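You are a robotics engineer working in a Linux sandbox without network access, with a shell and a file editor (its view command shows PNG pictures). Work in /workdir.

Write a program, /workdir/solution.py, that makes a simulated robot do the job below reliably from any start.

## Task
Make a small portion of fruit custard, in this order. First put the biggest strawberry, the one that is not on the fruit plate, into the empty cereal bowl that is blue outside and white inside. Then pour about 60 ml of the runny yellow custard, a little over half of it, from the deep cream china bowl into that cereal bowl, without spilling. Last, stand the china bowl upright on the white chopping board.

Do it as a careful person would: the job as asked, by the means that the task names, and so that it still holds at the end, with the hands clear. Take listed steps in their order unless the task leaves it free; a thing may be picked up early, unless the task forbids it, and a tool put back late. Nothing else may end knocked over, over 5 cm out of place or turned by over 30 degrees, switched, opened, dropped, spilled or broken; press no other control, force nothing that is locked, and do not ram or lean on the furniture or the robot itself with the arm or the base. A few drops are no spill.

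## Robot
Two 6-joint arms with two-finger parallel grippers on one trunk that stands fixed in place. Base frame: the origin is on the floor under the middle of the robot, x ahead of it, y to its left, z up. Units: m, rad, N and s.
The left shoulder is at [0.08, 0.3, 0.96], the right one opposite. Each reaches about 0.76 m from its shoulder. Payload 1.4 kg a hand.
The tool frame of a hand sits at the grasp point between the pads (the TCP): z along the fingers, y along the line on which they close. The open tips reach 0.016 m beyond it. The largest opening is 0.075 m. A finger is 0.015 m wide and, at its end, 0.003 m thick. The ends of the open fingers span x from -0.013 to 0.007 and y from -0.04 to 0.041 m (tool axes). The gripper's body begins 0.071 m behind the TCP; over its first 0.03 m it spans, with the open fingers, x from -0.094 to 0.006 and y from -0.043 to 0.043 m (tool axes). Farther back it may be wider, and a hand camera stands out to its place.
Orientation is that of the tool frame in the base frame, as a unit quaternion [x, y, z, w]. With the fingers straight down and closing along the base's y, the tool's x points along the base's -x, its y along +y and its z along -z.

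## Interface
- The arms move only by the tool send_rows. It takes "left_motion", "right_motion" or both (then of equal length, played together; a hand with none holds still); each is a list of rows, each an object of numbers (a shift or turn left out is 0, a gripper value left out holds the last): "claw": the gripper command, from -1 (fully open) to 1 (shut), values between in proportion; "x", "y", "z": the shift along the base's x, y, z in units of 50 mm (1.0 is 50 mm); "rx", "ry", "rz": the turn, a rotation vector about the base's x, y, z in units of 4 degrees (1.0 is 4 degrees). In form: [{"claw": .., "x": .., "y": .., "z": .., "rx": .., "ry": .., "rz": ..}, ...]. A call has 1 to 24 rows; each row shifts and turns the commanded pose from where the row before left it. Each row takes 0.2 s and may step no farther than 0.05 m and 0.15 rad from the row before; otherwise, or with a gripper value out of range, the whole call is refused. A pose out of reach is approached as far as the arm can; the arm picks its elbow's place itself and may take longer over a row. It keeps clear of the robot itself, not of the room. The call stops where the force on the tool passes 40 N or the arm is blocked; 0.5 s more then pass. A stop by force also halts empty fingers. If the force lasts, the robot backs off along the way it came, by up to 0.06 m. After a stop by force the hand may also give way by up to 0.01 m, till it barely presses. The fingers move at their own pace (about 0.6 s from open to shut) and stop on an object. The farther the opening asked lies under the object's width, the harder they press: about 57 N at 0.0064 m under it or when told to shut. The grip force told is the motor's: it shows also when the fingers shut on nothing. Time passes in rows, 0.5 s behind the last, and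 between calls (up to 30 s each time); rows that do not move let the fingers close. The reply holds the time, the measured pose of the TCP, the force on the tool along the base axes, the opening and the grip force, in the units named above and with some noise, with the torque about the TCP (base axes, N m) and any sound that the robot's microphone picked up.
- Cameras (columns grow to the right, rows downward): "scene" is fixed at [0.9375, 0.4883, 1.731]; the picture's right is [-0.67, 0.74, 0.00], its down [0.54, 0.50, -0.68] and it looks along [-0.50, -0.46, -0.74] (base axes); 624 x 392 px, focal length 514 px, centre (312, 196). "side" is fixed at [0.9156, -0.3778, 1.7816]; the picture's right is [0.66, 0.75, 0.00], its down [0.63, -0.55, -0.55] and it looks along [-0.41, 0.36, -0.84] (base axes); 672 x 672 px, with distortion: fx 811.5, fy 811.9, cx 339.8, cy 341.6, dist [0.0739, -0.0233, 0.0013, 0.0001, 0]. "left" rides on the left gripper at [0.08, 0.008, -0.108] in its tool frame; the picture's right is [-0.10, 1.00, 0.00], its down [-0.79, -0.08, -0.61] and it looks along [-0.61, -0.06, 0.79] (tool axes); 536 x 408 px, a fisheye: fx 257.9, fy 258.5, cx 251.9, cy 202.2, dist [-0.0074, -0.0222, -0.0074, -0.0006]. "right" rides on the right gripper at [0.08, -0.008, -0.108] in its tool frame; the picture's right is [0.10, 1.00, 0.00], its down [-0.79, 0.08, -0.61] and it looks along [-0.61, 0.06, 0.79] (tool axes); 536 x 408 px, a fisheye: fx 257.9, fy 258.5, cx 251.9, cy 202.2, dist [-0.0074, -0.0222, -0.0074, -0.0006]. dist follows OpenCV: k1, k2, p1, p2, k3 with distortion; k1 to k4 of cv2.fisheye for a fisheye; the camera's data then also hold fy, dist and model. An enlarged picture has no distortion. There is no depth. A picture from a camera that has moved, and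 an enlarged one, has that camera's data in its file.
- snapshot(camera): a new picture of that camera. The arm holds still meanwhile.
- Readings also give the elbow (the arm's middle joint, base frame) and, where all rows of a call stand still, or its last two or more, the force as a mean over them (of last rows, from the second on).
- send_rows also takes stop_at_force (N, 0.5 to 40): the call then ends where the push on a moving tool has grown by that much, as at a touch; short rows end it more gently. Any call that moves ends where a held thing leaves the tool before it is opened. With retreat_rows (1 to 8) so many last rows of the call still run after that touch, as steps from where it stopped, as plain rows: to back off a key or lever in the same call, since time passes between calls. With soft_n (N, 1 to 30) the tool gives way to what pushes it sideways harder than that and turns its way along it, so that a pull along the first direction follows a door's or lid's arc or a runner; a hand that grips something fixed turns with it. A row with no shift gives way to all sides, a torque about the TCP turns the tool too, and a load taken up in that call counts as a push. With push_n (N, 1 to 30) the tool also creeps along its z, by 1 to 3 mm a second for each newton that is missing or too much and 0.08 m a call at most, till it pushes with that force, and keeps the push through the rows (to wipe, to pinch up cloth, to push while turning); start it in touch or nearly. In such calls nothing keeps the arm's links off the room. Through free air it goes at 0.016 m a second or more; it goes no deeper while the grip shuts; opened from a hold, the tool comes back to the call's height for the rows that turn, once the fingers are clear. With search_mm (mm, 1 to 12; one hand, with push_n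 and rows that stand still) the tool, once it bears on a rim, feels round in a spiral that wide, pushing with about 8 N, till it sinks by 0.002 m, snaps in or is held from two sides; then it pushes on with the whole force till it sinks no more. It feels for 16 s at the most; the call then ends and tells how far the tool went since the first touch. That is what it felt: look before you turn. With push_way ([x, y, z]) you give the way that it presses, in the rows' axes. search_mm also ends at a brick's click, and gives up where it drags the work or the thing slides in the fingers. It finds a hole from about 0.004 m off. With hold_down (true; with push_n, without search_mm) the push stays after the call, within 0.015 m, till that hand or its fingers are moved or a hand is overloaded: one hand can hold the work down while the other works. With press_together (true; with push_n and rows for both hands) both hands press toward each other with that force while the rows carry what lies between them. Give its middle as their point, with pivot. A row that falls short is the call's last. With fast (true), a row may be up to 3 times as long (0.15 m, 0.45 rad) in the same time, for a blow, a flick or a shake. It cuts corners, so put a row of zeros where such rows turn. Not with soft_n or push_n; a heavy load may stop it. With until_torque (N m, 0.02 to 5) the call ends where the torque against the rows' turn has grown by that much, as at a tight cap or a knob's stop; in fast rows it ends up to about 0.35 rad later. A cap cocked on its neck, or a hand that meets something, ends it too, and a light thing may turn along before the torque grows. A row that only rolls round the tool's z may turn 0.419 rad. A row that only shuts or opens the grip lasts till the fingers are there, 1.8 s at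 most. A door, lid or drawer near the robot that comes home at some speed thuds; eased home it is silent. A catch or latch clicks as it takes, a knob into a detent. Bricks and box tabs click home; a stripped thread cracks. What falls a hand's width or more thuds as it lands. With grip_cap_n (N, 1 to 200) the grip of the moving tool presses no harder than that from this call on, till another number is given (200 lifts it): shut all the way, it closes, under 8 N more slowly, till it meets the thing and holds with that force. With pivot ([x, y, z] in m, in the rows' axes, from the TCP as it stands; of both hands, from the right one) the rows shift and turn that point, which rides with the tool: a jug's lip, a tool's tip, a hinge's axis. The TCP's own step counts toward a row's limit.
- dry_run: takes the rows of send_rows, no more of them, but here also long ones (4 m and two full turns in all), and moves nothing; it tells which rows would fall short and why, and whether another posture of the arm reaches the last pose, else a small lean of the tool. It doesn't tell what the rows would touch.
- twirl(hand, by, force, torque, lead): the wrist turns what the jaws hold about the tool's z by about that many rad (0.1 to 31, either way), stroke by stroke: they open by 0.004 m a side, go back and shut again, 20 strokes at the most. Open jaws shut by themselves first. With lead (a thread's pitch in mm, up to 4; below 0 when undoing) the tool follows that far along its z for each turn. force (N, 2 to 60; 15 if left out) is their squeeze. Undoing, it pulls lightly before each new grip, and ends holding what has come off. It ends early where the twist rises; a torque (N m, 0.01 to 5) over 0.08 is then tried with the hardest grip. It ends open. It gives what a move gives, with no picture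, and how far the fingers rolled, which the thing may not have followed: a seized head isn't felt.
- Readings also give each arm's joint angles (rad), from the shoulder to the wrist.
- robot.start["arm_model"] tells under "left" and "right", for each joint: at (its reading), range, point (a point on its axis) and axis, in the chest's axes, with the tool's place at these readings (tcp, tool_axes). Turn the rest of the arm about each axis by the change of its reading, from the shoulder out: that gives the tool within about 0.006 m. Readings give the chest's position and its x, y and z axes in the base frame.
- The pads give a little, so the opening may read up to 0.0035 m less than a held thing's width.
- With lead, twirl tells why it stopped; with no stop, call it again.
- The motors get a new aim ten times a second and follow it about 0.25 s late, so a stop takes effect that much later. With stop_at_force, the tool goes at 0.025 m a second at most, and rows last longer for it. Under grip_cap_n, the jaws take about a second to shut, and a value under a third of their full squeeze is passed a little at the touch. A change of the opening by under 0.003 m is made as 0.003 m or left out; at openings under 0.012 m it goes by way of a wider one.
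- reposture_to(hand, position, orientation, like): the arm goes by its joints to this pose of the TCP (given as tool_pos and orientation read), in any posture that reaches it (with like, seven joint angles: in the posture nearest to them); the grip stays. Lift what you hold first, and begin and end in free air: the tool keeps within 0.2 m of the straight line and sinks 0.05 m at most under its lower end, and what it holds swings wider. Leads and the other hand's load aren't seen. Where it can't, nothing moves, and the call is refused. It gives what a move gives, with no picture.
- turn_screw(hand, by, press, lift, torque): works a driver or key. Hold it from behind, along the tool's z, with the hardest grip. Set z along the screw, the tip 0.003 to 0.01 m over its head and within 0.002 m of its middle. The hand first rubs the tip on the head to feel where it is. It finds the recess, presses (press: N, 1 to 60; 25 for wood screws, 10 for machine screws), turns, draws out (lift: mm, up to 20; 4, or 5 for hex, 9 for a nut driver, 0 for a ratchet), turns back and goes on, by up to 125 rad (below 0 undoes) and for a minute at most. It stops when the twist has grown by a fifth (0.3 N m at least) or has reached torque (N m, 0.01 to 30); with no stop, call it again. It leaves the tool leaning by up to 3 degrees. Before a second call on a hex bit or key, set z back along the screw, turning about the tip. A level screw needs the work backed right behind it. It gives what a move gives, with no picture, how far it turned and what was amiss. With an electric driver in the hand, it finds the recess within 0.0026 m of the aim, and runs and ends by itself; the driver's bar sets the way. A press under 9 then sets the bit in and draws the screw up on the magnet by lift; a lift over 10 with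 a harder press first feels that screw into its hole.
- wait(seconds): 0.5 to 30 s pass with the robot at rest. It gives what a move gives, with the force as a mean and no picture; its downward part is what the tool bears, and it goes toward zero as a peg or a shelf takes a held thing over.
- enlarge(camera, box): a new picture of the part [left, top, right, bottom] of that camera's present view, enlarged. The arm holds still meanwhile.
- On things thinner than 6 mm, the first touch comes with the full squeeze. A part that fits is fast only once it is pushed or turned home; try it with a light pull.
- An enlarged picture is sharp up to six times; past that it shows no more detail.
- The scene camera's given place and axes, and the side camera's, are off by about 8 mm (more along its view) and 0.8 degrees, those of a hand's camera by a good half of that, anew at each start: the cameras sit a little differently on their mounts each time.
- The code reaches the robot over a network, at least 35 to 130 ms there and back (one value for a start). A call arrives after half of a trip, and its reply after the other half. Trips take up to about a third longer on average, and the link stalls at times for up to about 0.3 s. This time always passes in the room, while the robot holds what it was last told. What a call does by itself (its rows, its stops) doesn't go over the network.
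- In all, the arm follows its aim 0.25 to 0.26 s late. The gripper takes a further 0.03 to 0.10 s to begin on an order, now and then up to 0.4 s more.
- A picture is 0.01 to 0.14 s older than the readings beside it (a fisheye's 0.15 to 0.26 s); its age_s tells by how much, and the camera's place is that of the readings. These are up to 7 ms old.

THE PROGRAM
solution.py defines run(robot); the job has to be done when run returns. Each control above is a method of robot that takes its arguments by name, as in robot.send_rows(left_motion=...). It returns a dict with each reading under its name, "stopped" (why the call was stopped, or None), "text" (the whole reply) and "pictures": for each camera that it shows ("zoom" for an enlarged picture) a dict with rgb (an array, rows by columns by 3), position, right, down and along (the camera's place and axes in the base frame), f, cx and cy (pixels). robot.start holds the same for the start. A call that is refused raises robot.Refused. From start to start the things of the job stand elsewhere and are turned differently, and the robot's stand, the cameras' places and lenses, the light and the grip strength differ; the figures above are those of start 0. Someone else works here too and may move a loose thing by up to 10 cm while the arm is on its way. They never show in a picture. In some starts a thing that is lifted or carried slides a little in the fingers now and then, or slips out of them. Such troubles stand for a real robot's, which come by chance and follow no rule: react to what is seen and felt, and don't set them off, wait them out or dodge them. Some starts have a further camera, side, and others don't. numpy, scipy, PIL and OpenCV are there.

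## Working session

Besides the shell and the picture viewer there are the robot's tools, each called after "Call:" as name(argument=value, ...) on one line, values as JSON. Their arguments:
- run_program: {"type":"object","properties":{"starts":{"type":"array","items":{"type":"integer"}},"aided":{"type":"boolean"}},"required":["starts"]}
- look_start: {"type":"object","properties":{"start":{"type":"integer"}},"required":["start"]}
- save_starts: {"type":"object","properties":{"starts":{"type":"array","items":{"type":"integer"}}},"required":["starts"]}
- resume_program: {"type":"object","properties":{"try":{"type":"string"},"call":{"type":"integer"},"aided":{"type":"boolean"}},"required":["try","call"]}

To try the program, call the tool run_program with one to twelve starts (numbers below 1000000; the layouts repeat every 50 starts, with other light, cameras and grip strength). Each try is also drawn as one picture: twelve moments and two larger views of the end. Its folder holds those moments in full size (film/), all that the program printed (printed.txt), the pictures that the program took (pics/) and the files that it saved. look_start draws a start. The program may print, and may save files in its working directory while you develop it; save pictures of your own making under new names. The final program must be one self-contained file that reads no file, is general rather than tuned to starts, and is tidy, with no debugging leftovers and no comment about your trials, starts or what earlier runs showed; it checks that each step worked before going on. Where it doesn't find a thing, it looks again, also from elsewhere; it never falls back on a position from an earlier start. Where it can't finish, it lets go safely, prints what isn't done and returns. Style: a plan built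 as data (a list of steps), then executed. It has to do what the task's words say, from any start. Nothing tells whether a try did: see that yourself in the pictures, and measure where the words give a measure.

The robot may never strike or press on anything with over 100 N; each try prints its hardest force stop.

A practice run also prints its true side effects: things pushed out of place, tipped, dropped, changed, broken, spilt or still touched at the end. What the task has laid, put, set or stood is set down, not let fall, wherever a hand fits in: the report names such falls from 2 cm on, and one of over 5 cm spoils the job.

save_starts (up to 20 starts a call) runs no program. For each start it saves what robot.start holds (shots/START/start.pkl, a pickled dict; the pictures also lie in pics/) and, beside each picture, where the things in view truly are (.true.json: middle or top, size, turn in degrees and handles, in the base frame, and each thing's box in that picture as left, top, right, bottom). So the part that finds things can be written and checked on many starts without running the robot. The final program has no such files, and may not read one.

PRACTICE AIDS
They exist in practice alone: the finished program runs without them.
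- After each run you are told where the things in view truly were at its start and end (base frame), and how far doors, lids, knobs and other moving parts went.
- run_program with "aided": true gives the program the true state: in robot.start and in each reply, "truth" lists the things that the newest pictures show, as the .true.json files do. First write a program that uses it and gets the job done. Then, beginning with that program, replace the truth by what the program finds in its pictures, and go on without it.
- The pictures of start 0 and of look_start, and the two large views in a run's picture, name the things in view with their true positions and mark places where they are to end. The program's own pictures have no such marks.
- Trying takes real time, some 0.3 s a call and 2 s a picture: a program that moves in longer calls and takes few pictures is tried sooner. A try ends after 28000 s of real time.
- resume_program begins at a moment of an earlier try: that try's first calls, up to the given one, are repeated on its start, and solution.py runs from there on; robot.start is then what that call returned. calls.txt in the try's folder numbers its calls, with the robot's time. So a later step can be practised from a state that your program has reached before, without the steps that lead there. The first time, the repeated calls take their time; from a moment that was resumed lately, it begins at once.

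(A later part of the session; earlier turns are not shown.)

```bash
cd /workdir && cat src/e_job.py
```

```text
# ---------------------------------------------------------------- the job

BERRY, CEREAL_BOWL, CHINA_BOWL, BOARD = "strawberry", "cereal bowl", "china bowl", "chopping board"
FINDERS = {BERRY: find_berry, CEREAL_BOWL: find_cereal, CHINA_BOWL: find_china, BOARD: find_board}
HEIGHTS = {BERRY: BERRY_Z, CEREAL_BOWL: CEREAL_Z, CHINA_BOWL: CHINA_Z, BOARD: BOARD_Z}
SHAPES = {BERRY: BERRY_LUMP, CEREAL_BOWL: CEREAL, CHINA_BOWL: CHINA}
GOOD_WIDTHS = {BERRY: (0.024, 0.046), CEREAL_BOWL: (0.002, 0.016), CHINA_BOWL: (0.004, 0.014)}
EMPTY_WIDTH = 0.002
RIM_GRIP_N = 60.0
MOST_REGRIPS = 3

# Where a hand looks for what the fixed cameras do not show: ahead, and to its own side.
SEARCH_PLACES = [(0.55, 0.0), (0.55, 0.27), (0.42, 0.15)]

# At TYPICAL_TILT the china bowl keeps TYPICAL_ML; more tilt lets out ML_PER_TILT.
TYPICAL_TILT, TYPICAL_ML = 36 * DEG, 60.0
ML_PER_TILT = 3.5 / DEG
MOST_TILT = 56 * DEG
AFTERFLOW_ML = 3.0
FIRST_DOUBT_ML = 7.5
NEAR_ENOUGH_ML = 4.5


def on_level(view, place, height):
    """Where the line of sight to place is at that height."""
    return view.position + (place - view.position) * (height - view.position[2]) / (place[2] - view.position[2])


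class Job:
    """What is known about the kitchen, and the actions and checks that the plan is made of."""

    def __init__(self, robot):
        self.robot = robot
        readings = dict(robot.start)
        self.left, self.right = (Hand(robot, side, readings) for side in ("left", "right"))
        self.hand = self.right
        self.camera_shifts = {name: np.zeros(3) for name in robot.start["pictures"] if name not in ("left", "right")}
        self.seen = {}
        self.watched = None
        self.taken_from = None
        self.drawn_to = None
        self.grip = None
        self.last_width = None
        self.loose = False
        self.regrips = 0
        self.pour = None
        self.tilt = 0.0
        self.filling = None
        self.custard = FILLING_ML

    # Looking about

    def fixed_views(self):
        views = []
        for name, shift in self.camera_shifts.items():
            views.append(View(self.robot.snapshot(camera=name)["pictures"][name]))
            views[-1].position += shift
        return views

    def outlooks(self):
        """Ever more thorough looks: as things are, with the free hands out of the way, and through those hands."""
        yield self.fixed_views()
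        free = [hand for hand in (self.left, self.right) if not hand.holds]
        self.watched = None
        for hand in free:
            hand.withdraw(aside=0.7)
        yield self.fixed_views()
        for hand in free:
            for ahead, aside in SEARCH_PLACES:
                hand.swing(viewing_posture(hand, np.array([ahead, aside * hand.outward, COUNTER_Z])))
                view = hand.look()
                hand.withdraw()
                yield [view]

    def find(self, name, view, near=None):
        return find_china(view, near, self.custard) if name == CHINA_BOWL else FINDERS[name](view, near)

    def standing(self, name, view, place):
        """Where a thing that the view shows at place is, given that it stands on the counter or on the board."""
        place = on_level(view, place, HEIGHTS[name])
        if name != BOARD and BOARD in self.seen and board_margin(self.seen[BOARD], place) > 0:
            return on_level(view, place, HEIGHTS[name] + BOARD_Z - COUNTER_Z)
        return place

    def note(self, name, views):
        """Note where the views show a thing, if they do."""
        near = self.seen[BOARD].place if name == BOARD and BOARD in self.seen else None
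        finds = [seen._replace(place=self.standing(name, view, seen.place))
                 for view in views if (seen := self.find(name, view, near))]
        if finds:
            best = max(finds, key=lambda seen: seen.support)
            agreeing = [seen.place for seen in finds if flat_distance(seen.place, best.place) < 0.05]
            self.seen[name] = best._replace(place=at_height(np.mean(agreeing, axis=0), best.place[2]))
        return bool(finds)

    def locate(self, *names):
        for views in self.outlooks():
            names = [name for name in names if not self.note(name, views)]
            if not names:
                return
        raise Trouble(f"the {names[0]} is nowhere to be seen")

    def align_cameras(self):
        """Shift the fixed cameras so that they show the cereal bowl where the right hand has measured it."""
        self.right.withdraw()
        known = self.seen[CEREAL_BOWL].place
        for shift, view in zip(self.camera_shifts.values(), self.fixed_views()):
            seen = find_cereal(view, known)
            if seen and flat_distance(shown := on_level(view, seen.place, known[2]), known) < 0.065:
                shift += known - shown

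    def obstacles(self, *names):
        return [board_obstacle(self.seen[name]) if name == BOARD else bowl_obstacle(SHAPES[name], self.seen[name].place)
                for name in names]

    def look_at(self, hand, name):
        """Measure a thing against a hand; gives how far it is, by place or tilt, from what was thought."""
        before = self.seen[name].place
        seen = self.find(name, hand.look(), before)
        if seen is None or (place := hand.level_by(seen, before[2])) is None:
            return None
        self.seen[name] = Seen(place, UP, seen.support)
        return max(flat_distance(place, before), 0.2 * angle_between(seen.axis, UP))

    def other_bowls_moved(self, name):
        """Note anew where the bowls beside this thing stand; gives whether one of them has been moved."""
        views = self.fixed_views()
        places = {bowl: self.seen[bowl].place for bowl in (CEREAL_BOWL, CHINA_BOWL) if bowl != name}
        for bowl in places:
            self.note(bowl, views)
        return any(flat_distance(self.seen[bowl].place, place) > 0.03 for bowl, place in places.items())

    def watch(self, place, distance):
        if self.watched is None or flat_distance(place, self.watched) > 0.035:
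            self.left.rise()
            self.left.shut(10)
            self.left.swing(viewing_posture(self.left, place, distance))
            self.watched = place

    def watch_cereal(self):
        """A close view of the cereal bowl from the left hand, with the bowl as that view shows it."""
        for distance in (0.30, 0.32, 0.28, 0.34):
            self.watch(self.seen[CEREAL_BOWL].place, distance)
            if self.look_at(self.left, CEREAL_BOWL) is None:
                self.locate(CEREAL_BOWL)
            elif flat_distance(self.seen[CEREAL_BOWL].place, self.watched) <= 0.035:
                place = self.seen[CEREAL_BOWL].place
                view = self.left.look_closely(place + circle(16) * 0.09)
                cereal = fit_cereal(view, Seen(place, UP, 0), (0.005, 0.003, 0.002, 0.001))
                if cereal.support > 0.55:
                    return view, cereal
            self.watched = None
        raise Trouble("the left hand gets no view of the cereal bowl")

    def survey(self):
        self.locate(BOARD, BERRY, CEREAL_BOWL, CHINA_BOWL)

    def has_seen_all(self):
        return len(self.seen) == len(FINDERS)

    # Taking and letting go

    def rough_pose(self, name, plan):
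        """The pose to head for while a thing's place is in doubt; what seems out of reach may well be nearer."""
        for _ in range(3):
            place = self.seen[name].place
            with suppress(OutOfReach):
                return plan(place)
            self.seen[name] = Seen(place - 0.015 * heading(self.hand.arm.bearing(place)), UP, 0.0)
        return plan(self.seen[name].place)

    def close_in(self, name, plan, waypoints):
        """Bring the working hand to the pose that plan gives for a thing, looking again from each waypoint."""
        hand, stage = self.hand, 0
        position, axes = self.rough_pose(name, plan)
        hand.rise()
        hand.travel(waypoints(position)[0], axes)
        for _ in range(8):
            hand.settle(waypoints(position)[stage], axes, tolerance=0.004)
            moved = self.look_at(hand, name)
            if moved is None or moved > (0.012 if stage else 0.02) or self.other_bowls_moved(name):
                if stage:
                    hand.glide(waypoints(position)[0])
                elif moved is None:
                    hand.glide(over(hand, hand.position, 0.015, back=4))
                    if self.look_at(hand, name) is None:
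                        self.locate(name)
                stage = 0
                position, axes = self.rough_pose(name, plan)
                hand.travel(waypoints(position)[0], axes)
                continue
            position, axes = plan(self.seen[name].place)
            stage += 1
            if stage == len(waypoints(position)):
                hand.settle(waypoints(position)[-1], axes, tolerance=0.003)
                hand.come_down(position, axes)
                return position, axes
        raise Trouble(f"the {name} does not stay where it is seen")

    def still_holds(self, name):
        if self.hand.holds == name and self.hand.reading("width") < EMPTY_WIDTH:
            self.hand.release()
        return self.hand.holds == name

    def must_hold(self, name):
        if not self.still_holds(name):
            raise Trouble(f"the {name} is not in the fingers")

    def take_hold(self, name):
        self.taken_from = self.seen[name].place
        if name == BERRY:
            self.hand.shut_softly()
        else:
            self.hand.shut(RIM_GRIP_N)
        self.hand.holds = name
        low, high = GOOD_WIDTHS[name]
        if not low < self.hand.reading("width") < high:
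            self.let_go()
            raise Trouble(f"the fingers get no good hold of the {name}")

    def pinch_rim(self, name, pinches, neighbours, draw=0.0):
        hand = self.hand
        hand.open(RIM_OPENING)
        self.close_in(name, lambda place: rim_grip_pose(hand, place, pinches, self.obstacles(*neighbours), draw),
                      lambda at: [over(hand, at, *hover) for hover in RIM_HOVERS])
        self.take_hold(name)

    def let_go(self):
        hand = self.hand
        position, axes = hand.position, hand.axes
        hand.release()
        hand.settle(over(hand, position, 0.04), axes, step=0.006, tolerance=0.008)
        hand.glide(over(hand, position, 0.085))

    # The strawberry

    def cereal_beyond_reach(self):
        return flat_distance(self.seen[CEREAL_BOWL].place, SHOULDERS[1]) - EASY_REACH

    def draw_cereal_nearer(self):
        """Where the cereal bowl stands at the end of the arm's reach, draw it a little nearer by its rim."""
        hand, place = self.hand, self.seen[CEREAL_BOWL].place
        already_drawn = self.drawn_to is not None and flat_distance(place, self.drawn_to) < 0.045
        if hand.holds or already_drawn or self.cereal_beyond_reach() < 0:
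            return
        self.pinch_rim(CEREAL_BOWL, cereal_pinches(hand), (BERRY, CHINA_BOWL), MOST_DRAW)
        way = heading(hand.arm.bearing(self.taken_from))
        draw = -np.clip(self.cereal_beyond_reach() + 0.025, 0, MOST_DRAW) * way
        goal, self.drawn_to = hand.position + draw, self.taken_from + draw
        self.seen[CEREAL_BOWL] = Seen(self.drawn_to, UP, 1.0)
        for _ in range(3):
            if (hand.position - goal) @ way > 0.003:
                hand.glide(at_height(goal, hand.position[2]), step=0.004)
        self.let_go()
        self.align_cameras()

    def berry_grip(self, place):
        return berry_grip_pose(self.hand, place, self.obstacles(CEREAL_BOWL, CHINA_BOWL))

    def take_berry(self):
        if self.still_holds(BERRY):
            return
        hand = self.hand
        if self.taken_from is not None:
            hand.withdraw()
            self.locate(BERRY, CEREAL_BOWL, CHINA_BOWL)
        hand.open()
        position, _ = self.close_in(BERRY, self.berry_grip, lambda at: [at + UP * BERRY_HOVER, at + UP * 0.04])
        self.take_hold(BERRY)
        hand.glide(position + UP * BERRY_HOVER, step=0.012)
        self.must_hold(BERRY)

    def lay_berry(self):
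        hand = self.hand

        def plan(place):
            return berry_release_pose(hand, place, self.obstacles(CEREAL_BOWL, CHINA_BOWL))

        def waypoints(at):
            return [over(hand, at, CEREAL_Z + 0.065 - at[2])]

        position, axes = self.close_in(CEREAL_BOWL, plan, waypoints)
        self.must_hold(BERRY)
        hand.open(min(hand.reading("width") + 0.014, BERRY_OPENING + 0.004))
        hand.glide(position + UP * 0.012)
        hand.glide(waypoints(position)[0], axes, step=0.012)

    def berry_is_in(self):
        if self.still_holds(BERRY):
            return False
        self.hand.withdraw()
        return berry_in(*self.watch_cereal())

    # Carrying the china bowl

    def held_china(self):
        return Seen(self.hand.position + self.hand.axes @ self.grip.place, self.hand.axes @ self.grip.axis, 1.0)

    def has_slid(self):
        """The fingers close a little whenever the china bowl's wall slides between them."""
        self.must_hold(CHINA_BOWL)
        return abs(self.hand.reading("width") - self.last_width) > 0.00025

    def grip_is_firm(self):
        """Whether the pads still lie well below the china bowl's rim, and about as they were set."""
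        return (self.last_width > 0.0049 and self.grip.place @ self.grip.axis > 0.003
                and angle_between(self.grip.axis, china_pinch(self.hand).axis) < 14 * DEG)

    def take_china(self):
        hand = self.hand
        if not self.still_holds(CHINA_BOWL):
            hand.withdraw()
            self.locate(CHINA_BOWL)
            self.pinch_rim(CHINA_BOWL, [china_pinch(hand)], (CEREAL_BOWL, BOARD))
            self.grip, self.tilt, self.loose = china_pinch(hand), 0.0, False
            self.last_width = hand.reading("width")
            self.lift_china()
        self.raise_china()

    def lift_china(self):
        """Lift the bowl off bit by bit, which keeps the soft joints from dragging it as they take up its weight."""
        hand = self.hand
        position, axes = hand.position, hand.axes
        for _ in range(10):
            hand.glide(at_height(position, hand.position[2] + 0.012), axes, step=0.004)
            self.must_hold(CHINA_BOWL)
            if abs(hand.reading("width") - self.last_width) > 0.0012:
                break
            if hand.position[2] > position[2] + 0.012:
                return
        hand.touch_down(position[2])
        self.let_go()
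        raise Trouble("the grip on the china bowl gives way")

    def raise_china(self):
        """Bring the held bowl up to the height at which it passes over the other things."""
        hand, missing = self.hand, CARRY_Z - self.held_china().place[2]
        if missing > 0.012:
            hand.settle(aloft(hand, hand.position, missing), hand.axes, tolerance=0.005)
        self.must_hold(CHINA_BOWL)

    def carry_china(self, rims, worth):
        """Carry the china bowl to above the best of these places; gives the pose in which it stands there."""
        hand = self.hand
        position, axes = standing_pose(hand, self.grip, rims, worth, self.obstacles(CEREAL_BOWL, BOARD))
        self.raise_china()
        hand.settle(aloft(hand, position, CARRY_Z - rims[0, 2]), axes, step=0.014, turn=0.04, tolerance=0.008)
        self.must_hold(CHINA_BOWL)
        return position, axes

    def set_china_down(self, position, axes):
        hand, rim_height = self.hand, (position + axes @ self.grip.place)[2]
        hand.glide(aloft(hand, position, 0.04), axes, step=0.008)
        hand.settle(position + UP * LANDING, axes, step=0.005, tolerance=0.004)
        hand.touch_down(position[2])
        self.seen[CHINA_BOWL] = Seen(at_height(self.held_china().place, rim_height), UP, 1.0)
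        self.let_go()

    def put_china_back(self):
        self.level_china()
        self.set_china_down(*self.carry_china(self.taken_from[None], np.zeros(1)))

    def put_loose_china_back(self):
        """A bowl that has slid far in the fingers is put down, to be taken anew."""
        if self.loose and self.still_holds(CHINA_BOWL):
            self.regrips += 1
            self.put_china_back()

    # The custard

    def watch_china(self):
        """A close view of the held china bowl from the left hand, with the bowl as that view shows it."""
        place = self.held_china().place
        view = self.left.look_closely(place + circle(16) * 0.085)
        china = self.find(CHINA_BOWL, view, place)
        if china is None:
            raise Trouble("the left hand does not see the china bowl")
        return view, china

    def aim(self):
        """Bring the upright china bowl to its pouring place, by what the left hand sees of both bowls."""
        hand = self.hand
        self.watch_cereal()
        for _ in range(6):
            cereal = self.seen[CEREAL_BOWL].place
            try:
                self.pour = pour_plan(hand, self.grip, cereal)
            except OutOfReach:
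                self.loose = True
                raise
            hand.settle(*pouring(hand, self.grip, self.pour, 0.0), step=0.012, turn=0.04, tolerance=0.003)
            self.must_hold(CHINA_BOWL)
            self.watch_cereal()
            held, china = self.held_china(), self.watch_china()[1]
            miss = china.place - held.place - (self.seen[CEREAL_BOWL].place - cereal)
            offset = at_height(held.place - china.place, 0)
            self.left.shift = self.left.shift + offset
            self.seen[CEREAL_BOWL] = Seen(self.seen[CEREAL_BOWL].place + offset, UP, 1.0)
            self.grip = hand.grip_on(china._replace(place=china.place + offset))
            self.last_width = hand.reading("width")
            self.loose = self.regrips < MOST_REGRIPS and not self.grip_is_firm()
            if self.loose or np.linalg.norm(miss) < 0.006 and angle_between(china.axis, UP) < 3 * DEG:
                return
        raise Trouble("the china bowl does not get over the cereal bowl")

    def tip(self, tilt, pace):
        """Tilt the china bowl about its lip by pace (rad) in a row, making up piece by piece for the arm's lag."""
        hand = self.hand
        for end in np.linspace(self.tilt, tilt, int(abs(tilt - self.tilt) / (5 * pace)) + 2)[1:]:
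            if end > self.tilt and self.has_slid():
                return
            tilts = np.linspace(self.tilt, end, int(abs(end - self.tilt) / pace) + 2)
            positions, axes = pouring(hand, self.grip, self.pour, tilts)
            self.tilt = end
            hand.follow(positions + np.outer(np.linspace(0, 0.7, len(tilts)), positions[0] - hand.position), axes)

    def level_china(self):
        if self.tilt:
            self.tip(0.0, 2.5 * DEG)

    def gauge(self):
        """Read how much the upright china bowl holds, once the custard lies still."""
        readings = []
        while len(readings) < 2 or abs(readings[-1] - readings[-2]) > 2:
            self.hand.wait(1.5)
            view, china = self.watch_china()
            readings.append(custard_in(view, CHINA, china, UP))
            if readings[-1] is None or len(readings) > 5:
                raise Trouble("the custard's level cannot be read")
        self.custard = np.mean(readings[-2:])
        self.filling = self.filling or self.custard

    def poured(self):
        return self.filling - self.custard if self.filling else 0.0

    def pour_once(self, tilt):
        """Tilt the china bowl that far till it stops running, and bring it upright again.

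        Gives the tilt that was reached, or None where the bowl slid in the fingers.
        """
        hand = self.hand
        self.tip(20 * DEG, 2 * DEG)
        self.tip(tilt, 0.8 * DEG)
        if not self.has_slid():
            hand.glide(*pouring(hand, self.grip, self.pour, tilt), step=0.003, turn=0.8 * DEG)
        for _ in range(3):
            if not self.has_slid():
                hand.wait(0.7)
        reached = angle_between(self.held_china().axis, UP)
        self.tip(max(self.tilt - 12 * DEG, 0), 2.5 * DEG)
        hand.wait(1.5)
        self.level_china()
        return None if self.has_slid() else reached

    def pour_portion(self):
        """Pour a little less than is missing and read the level, till it is near enough."""
        self.level_china()
        tilt = None
        for _ in range(8):
            self.aim()
            if self.loose:
                raise Trouble("the china bowl has slid too far in the fingers")
            self.gauge()
            if self.poured() > PORTION_ML - NEAR_ENOUGH_ML:
                return
            if tilt is None:
                tilt = TYPICAL_TILT + (TYPICAL_ML - self.custard - FIRST_DOUBT_ML) / ML_PER_TILT
            helping = PORTION_ML - self.poured() - AFTERFLOW_ML
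            tilt = self.pour_once(min(tilt + helping / ML_PER_TILT, MOST_TILT))
        raise Trouble("the custard does not run out")

    def portion_is_in(self):
        if self.poured() <= PORTION_ML - NEAR_ENOUGH_ML:
            return False
        view, cereal = self.watch_cereal()
        return custard_in(view, CEREAL, cereal, cereal.axis) is not None

    # The china bowl's last place

    def carry_china_to_board(self):
        """Carry the china bowl to above the board, and make sure that the board is still under it."""
        self.locate(BOARD)
        for _ in range(3):
            board = self.seen[BOARD]
            pose = self.carry_china(*places_on(board))
            self.note(BOARD, self.fixed_views())
            if flat_distance(self.seen[BOARD].place, board.place) < BOARD_DOUBT:
                self.seen[BOARD] = board
                return pose
        raise Trouble("the chopping board does not stay where it is seen")

    def stand_china(self):
        """Stand the china bowl on the board; where that is out of reach, the left hand takes over on the counter."""
        if self.hand is self.right and self.still_holds(CHINA_BOWL):
            self.level_china()
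            self.left.withdraw(aside=0.5)
            try:
                return self.set_china_down(*self.carry_china_to_board())
            except OutOfReach:
                places = places_between(self.taken_from, self.seen[BOARD], self.seen[CEREAL_BOWL].place)
                self.set_china_down(*self.carry_china(*places))
        if not self.still_holds(CHINA_BOWL):
            self.hand.withdraw(aside=0.5)
            self.locate(BOARD, CHINA_BOWL)
            self.hand = self.left if flat_distance(self.seen[CHINA_BOWL].place, SHOULDERS[0]) < 0.67 else self.right
            self.take_china()
        self.set_china_down(*self.carry_china_to_board())

    def china_is_on_board(self):
        if self.still_holds(CHINA_BOWL):
            return False
        self.hand.withdraw(aside=0.5)
        for views in self.outlooks():
            margins = [board_margin(board, on_level(view, china.place, BOARD_Z + CHINA.height)) for view in views
                       if (china := self.find(CHINA_BOWL, view, self.seen[CHINA_BOWL].place))
                       and (board := find_board(view, self.seen[BOARD].place))]
            if margins:
                return np.mean(margins) > LEAST_MARGIN - 0.01
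        return False

    # Ending

    def clear_hands(self):
        """Put back whatever is still held, and take both hands away from the counter."""
        hand = self.hand
        if self.still_holds(CHINA_BOWL):
            self.put_china_back()
        elif self.still_holds(BERRY):
            position, axes = self.berry_grip(self.taken_from)
            hand.rise()
            hand.travel(position + UP * BERRY_HOVER, axes)
            hand.come_down(position, axes)
        if hand.holds:
            self.let_go()
        for hand in (self.right, self.left):
            hand.withdraw()

    def hands_are_clear(self):
        return all(not hand.holds and np.abs(hand.posture - hand.rest).max() < 0.25 for hand in (self.left, self.right))


# ---------------------------------------------------------------- the plan

Step = namedtuple("Step", "aim actions check tries")
PLAN = [
    Step("find the things", [Job.survey], Job.has_seen_all, tries=2),
    Step("put the strawberry into the cereal bowl",
         [Job.draw_cereal_nearer, Job.take_berry, Job.lay_berry, Job.align_cameras], Job.berry_is_in, tries=5),
    Step("pour 60 ml of custard into the cereal bowl",
         [Job.put_loose_china_back, Job.draw_cereal_nearer, Job.take_china, Job.pour_portion],
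         Job.portion_is_in, tries=10),
    Step("stand the china bowl on the chopping board", [Job.stand_china], Job.china_is_on_board, tries=6),
]
ENDING = Step("clear the hands", [Job.clear_hands], Job.hands_are_clear, tries=3)


@contextmanager
def reporting_trouble(job, step):
    try:
        yield
    except (Trouble, ValueError, job.robot.Refused) as trouble:
        print(f"Trouble while trying to {step.aim}: {trouble}.")


def carry_out(job, step):
    """Do a step till its check holds or its tries are used up."""
    for _ in range(step.tries):
        with reporting_trouble(job, step):
            for action in step.actions:
                action(job)
        with reporting_trouble(job, step):
            if step.check(job):
                return True
    return False


def run(robot):
    job = Job(robot)
    undone = list(PLAN)
    while undone and carry_out(job, undone[0]):
        undone.pop(0)
    if not carry_out(job, ENDING):
        undone.append(ENDING)
    for step in undone:
        print(f"Not done: {step.aim}.")
    if not undone:
        print(f"Done, with about {job.poured():.0f} ml of custard poured.")
```

```bash
cd /workdir && cat src/a_head.py src/c_arm.py
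```

```text
"""Fruit custard: strawberry into the cereal bowl, 60 ml of custard over it, china bowl onto the board.

The fixed cameras tell roughly where things are. The hand cameras measure each thing against the
hand just before it is touched, and the left one reads the custard's level between short pours.
"""
from collections import namedtuple
from contextlib import contextmanager, suppress
from functools import partial

import cv2
import numpy as np
from scipy.ndimage import map_coordinates
from scipy.optimize import least_squares
from scipy.spatial.transform import Rotation

UP = np.array([0.0, 0.0, 1.0])
DEG = np.pi / 180

PORTION_ML = 60.0
FILLING_ML = 110.0
BERRY_RADIUS = 0.018
BOARD_SIZE = np.array([0.30, 0.20])
BOARD_DOUBT = 0.04

# Heights of the counter, the board's top, the strawberry's middle and the two rims.
COUNTER_Z = 0.900
BOARD_Z = COUNTER_Z + 0.012
BERRY_Z = COUNTER_Z + BERRY_RADIUS
CHINA_Z = COUNTER_Z + 0.051
CEREAL_Z = COUNTER_Z + 0.068


class Trouble(Exception):
    """A step did not work; it may be tried again."""


class OutOfReach(Trouble):
    """No pose of the hand does what is wanted."""


# ---------------------------------------------------------------- geometry

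def unit(v):
    v = np.asarray(v, float)
    return v / np.maximum(np.linalg.norm(v, axis=-1, keepdims=True), 1e-12)


def rot(vector):
    return Rotation.from_rotvec(vector).as_matrix()


def rotvec(matrix):
    return Rotation.from_matrix(matrix).as_rotvec()


def angle_between(a, b):
    return np.arctan2(np.linalg.norm(np.cross(a, b), axis=-1), np.sum(a * b, axis=-1))


def turn_onto(a, b):
    """The shortest turn that takes direction a onto direction b."""
    return rot(unit(np.cross(a, b)) * angle_between(a, b))


def heading(angle):
    angle = np.asarray(angle, float)
    return np.stack([np.cos(angle), np.sin(angle), np.zeros_like(angle)], axis=-1)


def circle(count):
    return heading(np.arange(count) * 2 * np.pi / count)


def flat_distance(a, b):
    return np.linalg.norm((np.asarray(a) - b)[..., :2], axis=-1)


def at_height(point, z):
    return np.array([point[0], point[1], z])


def grid(*axes):
    """All combinations of the given values, one array per axis."""
    return [a.ravel() for a in np.meshgrid(*axes, indexing="ij")]


class BowlShape:
    """A round bowl. Profiles are (radius, height) in mm from the middle of the rim, top down."""

    def __init__(self, outside, inside):
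        self.outside = np.array(outside) / 1000
        self.inside = np.array(inside) / 1000
        self.radius = self.outside[:, 0].max()
        self.height = -self.outside[-1, 1]
        self.floor = self.inside[-1, 1]
        self.levels = np.arange(self.floor, self.inside[0, 1], 0.0001)
        self.volumes = np.cumsum(np.pi * self.inner_radius(self.levels) ** 2) * 0.0001 * 1e6
        self.skin = np.concatenate([circle(72) * r + UP * z for r, z in self.outside])
        outline = np.concatenate([[[0, self.floor]], self.inside[::-1], self.outside])
        start, run = outline[:-1], np.diff(outline, axis=0)
        offset = np.column_stack(grid(np.arange(120), np.arange(-80, 40)))[:, None] / 1000 - start
        share = np.clip(np.sum(offset * run, axis=-1) / np.sum(run * run, axis=-1), 0, 1)
        self.gaps = np.linalg.norm(offset - share[..., None] * run, axis=-1).min(axis=-1).reshape(120, 120)

    def inner_radius(self, level):
        return np.interp(level, self.inside[::-1, 1], self.inside[::-1, 0])

    def millilitres(self, level, tilt):
        """What the bowl holds, tilted, up to a level that is measured from the middle of its rim."""
        radii = self.inner_radius(self.levels)
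        wet = np.clip((level - self.levels * np.cos(tilt)) / (radii * np.sin(tilt) + 1e-6), -1, 1)
        return np.sum(radii ** 2 * (np.arccos(-wet) + wet * np.sqrt(1 - wet ** 2))) * 0.0001 * 1e6

    def level_of(self, millilitres):
        return float(np.interp(millilitres, self.volumes, self.levels))

    def gap(self, points):
        """Distance from the wall (true up to 4 cm) of points that are given from the middle of the rim."""
        cells = [1000 * np.hypot(points[..., 0], points[..., 1]), 1000 * points[..., 2] + 80]
        return map_coordinates(self.gaps, cells, order=1, mode="nearest")


CHINA = BowlShape(
    outside=[(53.4, 0), (54.8, -1.3), (54.3, -5), (53.2, -10), (52, -15), (50.3, -20), (48.3, -25),
             (46, -30), (43.2, -35), (39.6, -40), (34.5, -45), (27, -51)],
    inside=[(51.5, -1), (49.5, -10), (47.5, -16), (45.2, -21.4), (43.6, -25), (41.1, -30), (38, -35),
            (33.5, -40), (25, -44.5)])
CEREAL = BowlShape(
    outside=[(73.8, 0), (75, -2), (72.5, -15), (66, -30), (56, -45), (37, -61), (36, -68)],
    inside=[(72, -1), (69, -15), (62.5, -30), (53.5, -43.7), (48.6, -48.5), (43.8, -52.6), (38.5, -57),
            (33, -61.2)])
BERRY_LUMP = BowlShape(outside=[(10, 20), (21, 8), (21, -17)], inside=[(9, 19), (1, 18)])

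# A thing as seen. For a bowl: the middle of its rim and its axis. For the board: the middle of its top
# and the way of its long side. support tells how well the picture bears it out.
Seen = namedtuple("Seen", "place axis support")


# ---------------------------------------------------------------- arms

JOINTS = [0, 1, 3, 4, 5, 6]
FINGERS_DOWN = np.diag([-1.0, 1.0, -1.0])
FULL_OPENING = 0.075
LEAST_GRIP_N = 1.0
SLACK_GRIP_N = 2.0
MOST_LEAN = 15 * DEG
MOST_SAG = 0.05


class Arm:
    """The kinematics of one arm, for many postures at once."""

    def __init__(self, start, side):
        model, chest = start["arm_model"][side], np.array(start["chest position"])
        self.zero = np.array(model["at"])[JOINTS]
        self.pivots = np.array(model["point"])[JOINTS] + chest
        self.axles = unit(np.array(model["axis"])[JOINTS])
        self.tcp = np.array(model["tcp"]) + chest
        self.tool = Rotation.from_matrix(np.array(model["tool_axes"]).T).as_matrix()
        # A margin on every joint, and a wide one before the elbow stretches out.
        self.low, self.high = (np.array(model["range"])[JOINTS] + [0.08, -0.08]).T
        self.low[2] = 0.42

    def bearing(self, points):
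        offset = np.asarray(points) - self.pivots[0]
        return np.arctan2(offset[..., 1], offset[..., 0])

    def chain(self, postures):
        """Tool positions and axes, with each joint's pivot and axle."""
        turn, shift = np.tile(np.eye(3), (len(postures), 1, 1)), 0
        pivots, axles = [], []
        for pivot, axle, angles in zip(self.pivots, self.axles, (postures - self.zero).T):
            pivots.append(turn @ pivot + shift)
            axles.append(turn @ axle)
            turn = turn @ rot(angles[:, None] * axle)
            shift = pivots[-1] - turn @ pivot
        return turn @ self.tcp + shift, turn @ self.tool, np.stack(pivots, 1), np.stack(axles, 1)

    def poses(self, postures):
        return self.chain(postures)[:2]

    def solve(self, positions, axes):
        """Postures for tool poses, and which of the poses they reach."""
        postures = np.tile([0, 0.6, 1.2, 0.5, 1.57, 0], (len(positions), 1))
        postures[:, 0] = self.bearing(positions) * self.axles[0, 2]
        for _ in range(25):
            tcp, tool, pivots, axles = self.chain(postures)
            miss = np.hstack([positions - tcp, 0.2 * rotvec(axes @ tool.transpose(0, 2, 1))])
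            slopes = np.concatenate([np.cross(axles, tcp[:, None] - pivots), 0.2 * axles], axis=2)
            step = np.linalg.solve(slopes @ slopes.transpose(0, 2, 1) + 1e-4 * np.eye(6),
                                   slopes @ miss[..., None])[..., 0]
            step /= np.maximum(1, 2 * np.abs(step).max(axis=1, keepdims=True))
            postures = np.clip(postures + step, self.low, self.high)
        return postures, np.linalg.norm(miss, axis=1) < 0.001


def hand_skin(opening):
    """Points on the fingers, the gripper's body, the camera and the wrist, in the tool's frame."""
    z, share, side, outer = grid(np.linspace(0.007, -0.065, 10), [0, 0.5, 1], [-1, 1], [0, 1])
    slanted = np.interp(z, [-0.06, -0.04, 0.015], [-0.09, -0.05, -0.007])
    thickness = np.interp(z, [-0.05, -0.02, 0.015], [0.0235, 0.0095, 0.003])
    fingers = np.column_stack([0.007 + share * (slanted - 0.007), side * (opening / 2 + outer * thickness), z])
    body = np.column_stack(grid(np.linspace(-0.094, 0.006, 6), np.linspace(-0.048, 0.048, 9), [-0.07, -0.10]))
    camera = np.column_stack(grid([0.074, 0.100], [-0.02, 0, 0.02], [-0.105, -0.131]))
    boom = np.linspace([0, 0, -0.128], [0.075, 0, -0.114], 8)
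    wrist = np.concatenate([circle(12) * 0.04 + [-0.044, 0, z] for z in (-0.13, -0.17, -0.21, -0.25)])
    return np.concatenate([fingers, body, camera, boom, wrist])


def placed(points, positions, axes):
    """Points of the tool's frame at each of the poses."""
    return positions[:, None] + points @ axes.transpose(0, 2, 1)


class Hand:
    """One arm with its gripper and camera. Its pose is the readings put right by shift and lean."""

    def __init__(self, robot, side, readings):
        self.robot, self.side, self.readings = robot, side, readings
        self.arm = Arm(robot.start, side)
        self.outward = 1 if side == "left" else -1
        self.shift, self.lean = np.zeros(3), np.eye(3)
        self.holds = None
        self.rest = self.solve(self.position[None] + [-0.03, 0, 0.145], rot([[0, -15 * DEG, 0]]) @ self.axes)[0][0]
        self.camera = View(robot.start["pictures"][side])
        self.camera_offset = camera_offset(self.camera, self.position, self.axes)
        self.camera.position = self.axes.T @ (self.camera.position - self.position)
        self.camera.axes = self.axes.T @ self.camera.axes

    def reading(self, name):
        return self.readings[f"{self.side}_{name}"]

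    @property
    def position(self):
        return self.reading("tool_pos") + self.shift

    @property
    def axes(self):
        return Rotation.from_quat(self.reading("orientation")).as_matrix() @ self.lean

    @property
    def posture(self):
        return np.array(self.reading("joint angles"))[JOINTS]

    def solve(self, positions, axes):
        return self.arm.solve(positions - self.shift, axes @ self.lean.T)

    def send(self, rows, **options):
        for first in range(0, len(rows), 24):
            reply = self.robot.send_rows(**{f"{self.side}_motion": rows[first:first + 24]}, **options)
            self.readings.update(reply)
            if reply["stopped"]:
                self.wait(1.5)
                raise Trouble(f"the {self.side} arm was stopped: {reply['stopped']}")

    def wait(self, seconds):
        self.readings.update(self.robot.wait(seconds=seconds))

    def follow(self, positions, axes):
        """Step from each pose to the next, beginning where the hand is."""
        steps = np.hstack([np.diff(positions, axis=0) / 0.05,
                           rotvec(axes[1:] @ axes[:-1].transpose(0, 2, 1)) / (4 * DEG)])
        self.send([dict(zip(("x", "y", "z", "rx", "ry", "rz"), step)) for step in steps.tolist()])

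    def glide(self, position, axes=None, step=0.02, turn=0.08):
        """Go in a straight line, by at most step (m) and turn (rad) in a row."""
        shift = position - self.position
        swing = np.zeros(3) if axes is None else rotvec(axes @ self.axes.T)
        rows = int(max(np.linalg.norm(shift) / step, np.linalg.norm(swing) / turn)) + 1
        share = np.linspace(0, 1, rows + 1)[:, None]
        self.follow(shift * share, rot(swing * share))

    def settle(self, position, axes, step=0.01, turn=0.05, tolerance=0.002):
        """Glide, then make up for what the soft joints leave undone."""
        for _ in range(5):
            self.glide(position, axes, step, turn)
            if (np.linalg.norm(position - self.position) < tolerance
                    and np.linalg.norm(rotvec(axes @ self.axes.T)) < 1.5 * DEG):
                return
        if np.linalg.norm(position - self.position) > 0.012:
            raise Trouble(f"the {self.side} hand does not get to its place")

    def swing(self, posture):
        """Go to a posture by the joints."""
        for _ in range(3):
            positions, axes = self.arm.poses(np.linspace(self.posture, posture, 30))
            longest = max(np.linalg.norm(np.diff(positions, axis=0), axis=1).max() / 0.035,
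                          np.linalg.norm(rotvec(axes[1:] @ axes[:-1].transpose(0, 2, 1)), axis=1).max() / 0.12)
            self.follow(*self.arm.poses(np.linspace(self.posture, posture, int(longest * 29) + 2)))
            if np.abs(self.posture - posture).max() < 0.2:
                return
        raise Trouble(f"the {self.side} arm does not get to its posture")

    def travel(self, position, axes):
        self.swing(self.solve(position[None], axes[None])[0][0])

    def rise(self, height=1.0):
        """Go straight up until all of the hand is at least that high."""
        lowest = placed(hand_skin(FULL_OPENING), self.position[None], self.axes[None])[..., 2].min()
        if lowest < height - 0.01:
            self.glide(self.position + UP * (height - lowest))

    def withdraw(self, aside=0.0):
        """Go to the resting posture in front of the counter, turned outward by aside (rad)."""
        self.rise()
        self.swing(self.rest + np.eye(6)[0] * self.outward * self.arm.axles[0, 2] * aside)

    def come_down(self, position, axes):
        """Settle on a pose from above; where something holds the hand just short of it, ease off and stay there."""
        self.glide(position, axes, step=0.008, turn=0.05)
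        in_vain = np.zeros(3)
        for _ in range(10):
            before = self.position
            if np.linalg.norm(position - before) < 0.003 or np.abs(in_vain).max() > 0.015:
                break
            self.glide(position, axes)
            in_vain = np.where(np.abs(self.position - before) < 0.001, in_vain + position - before, 0.0)
        if np.abs(in_vain).max() > 0.005:
            self.glide(self.position - in_vain)
        if np.linalg.norm(position - self.position) > 0.018:
            raise Trouble(f"something is in the way of the {self.side} hand")

    def touch_down(self, height):
        """Sink in short steps till the hand stays behind them, near the height where its load should land.

        The first steps may go into the joints' friction, so a halt counts only after the hand has sunk.
        """
        heights = [self.position[2]]
        while heights[-1] > height - 0.03 and len(heights) < 18:
            self.glide(self.position - UP * 0.005, step=0.003)
            heights.append(self.position[2])
            under_way = heights[0] - heights[-1] > 0.005 or len(heights) > 6
            if under_way and len(heights) > 2 and heights[-3] - heights[-1] < 0.003 and heights[-1] < height + 0.025:
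                self.glide(self.position + UP * 0.004)
                return
        raise Trouble("nothing is there to stand on")

    def open(self, opening=FULL_OPENING):
        self.holds = None
        self.send([{"claw": 1 - 2 * opening / FULL_OPENING}])

    def release(self):
        self.open(min(self.reading("width") + 0.03, FULL_OPENING))

    def shut(self, force):
        self.send([{"claw": 1.0}, {}, {}], grip_cap_n=force)

    def shut_softly(self):
        """Stop the fingers at the touch, since more force may come as one crushing step; a slack hold is taken anew."""
        self.shut(LEAST_GRIP_N)
        for _ in range(4):
            if self.reading("gripper_force") < SLACK_GRIP_N:
                self.release()
                self.shut(LEAST_GRIP_N)

    def view_of(self, picture):
        view = View(picture)
        view.position = view.position + self.shift
        view.turn_about(self.position, self.axes @ self.lean @ self.axes.T)
        view.position = view.position + self.axes @ self.camera_offset
        return view

    def look(self):
        return self.view_of(self.robot.snapshot(camera=self.side)["pictures"][self.side])

    def look_closely(self, points):
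        """An enlarged view of the given points."""
        pixels = self.camera.project((points - self.position) @ self.axes)
        return self.view_of(enlarged(self.robot, self.side, pixels, self.camera.size))

    def level_by(self, thing, height):
        """Take a thing that stands upright at a known height as plumb line and gauge; gives where it then is.

        Gives None, and changes nothing, where the readings would have to be farther off than they can be.
        """
        turn = turn_onto(thing.axis, UP)
        place = self.position + turn @ (thing.place - self.position)
        lean, shift = self.lean @ rot(rotvec(turn) @ self.axes), self.shift + UP * (height - place[2])
        if np.linalg.norm(rotvec(lean)) > MOST_LEAN or abs(shift[2]) > MOST_SAG:
            return None
        self.lean, self.shift = lean, shift
        return at_height(place, height)

    def grip_on(self, bowl):
        """A bowl's pose in the tool's frame."""
        return Seen((bowl.place - self.position) @ self.axes, bowl.axis @ self.axes, bowl.support)


def enlarged(robot, camera, pixels, size):
    low = np.clip(pixels.min(axis=0), 0, size - 40)
    high = np.clip(pixels.max(axis=0), low + 40, size)
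    return robot.enlarge(camera=camera, box=[int(v) for v in (*low, *high)])["pictures"]["zoom"]
```

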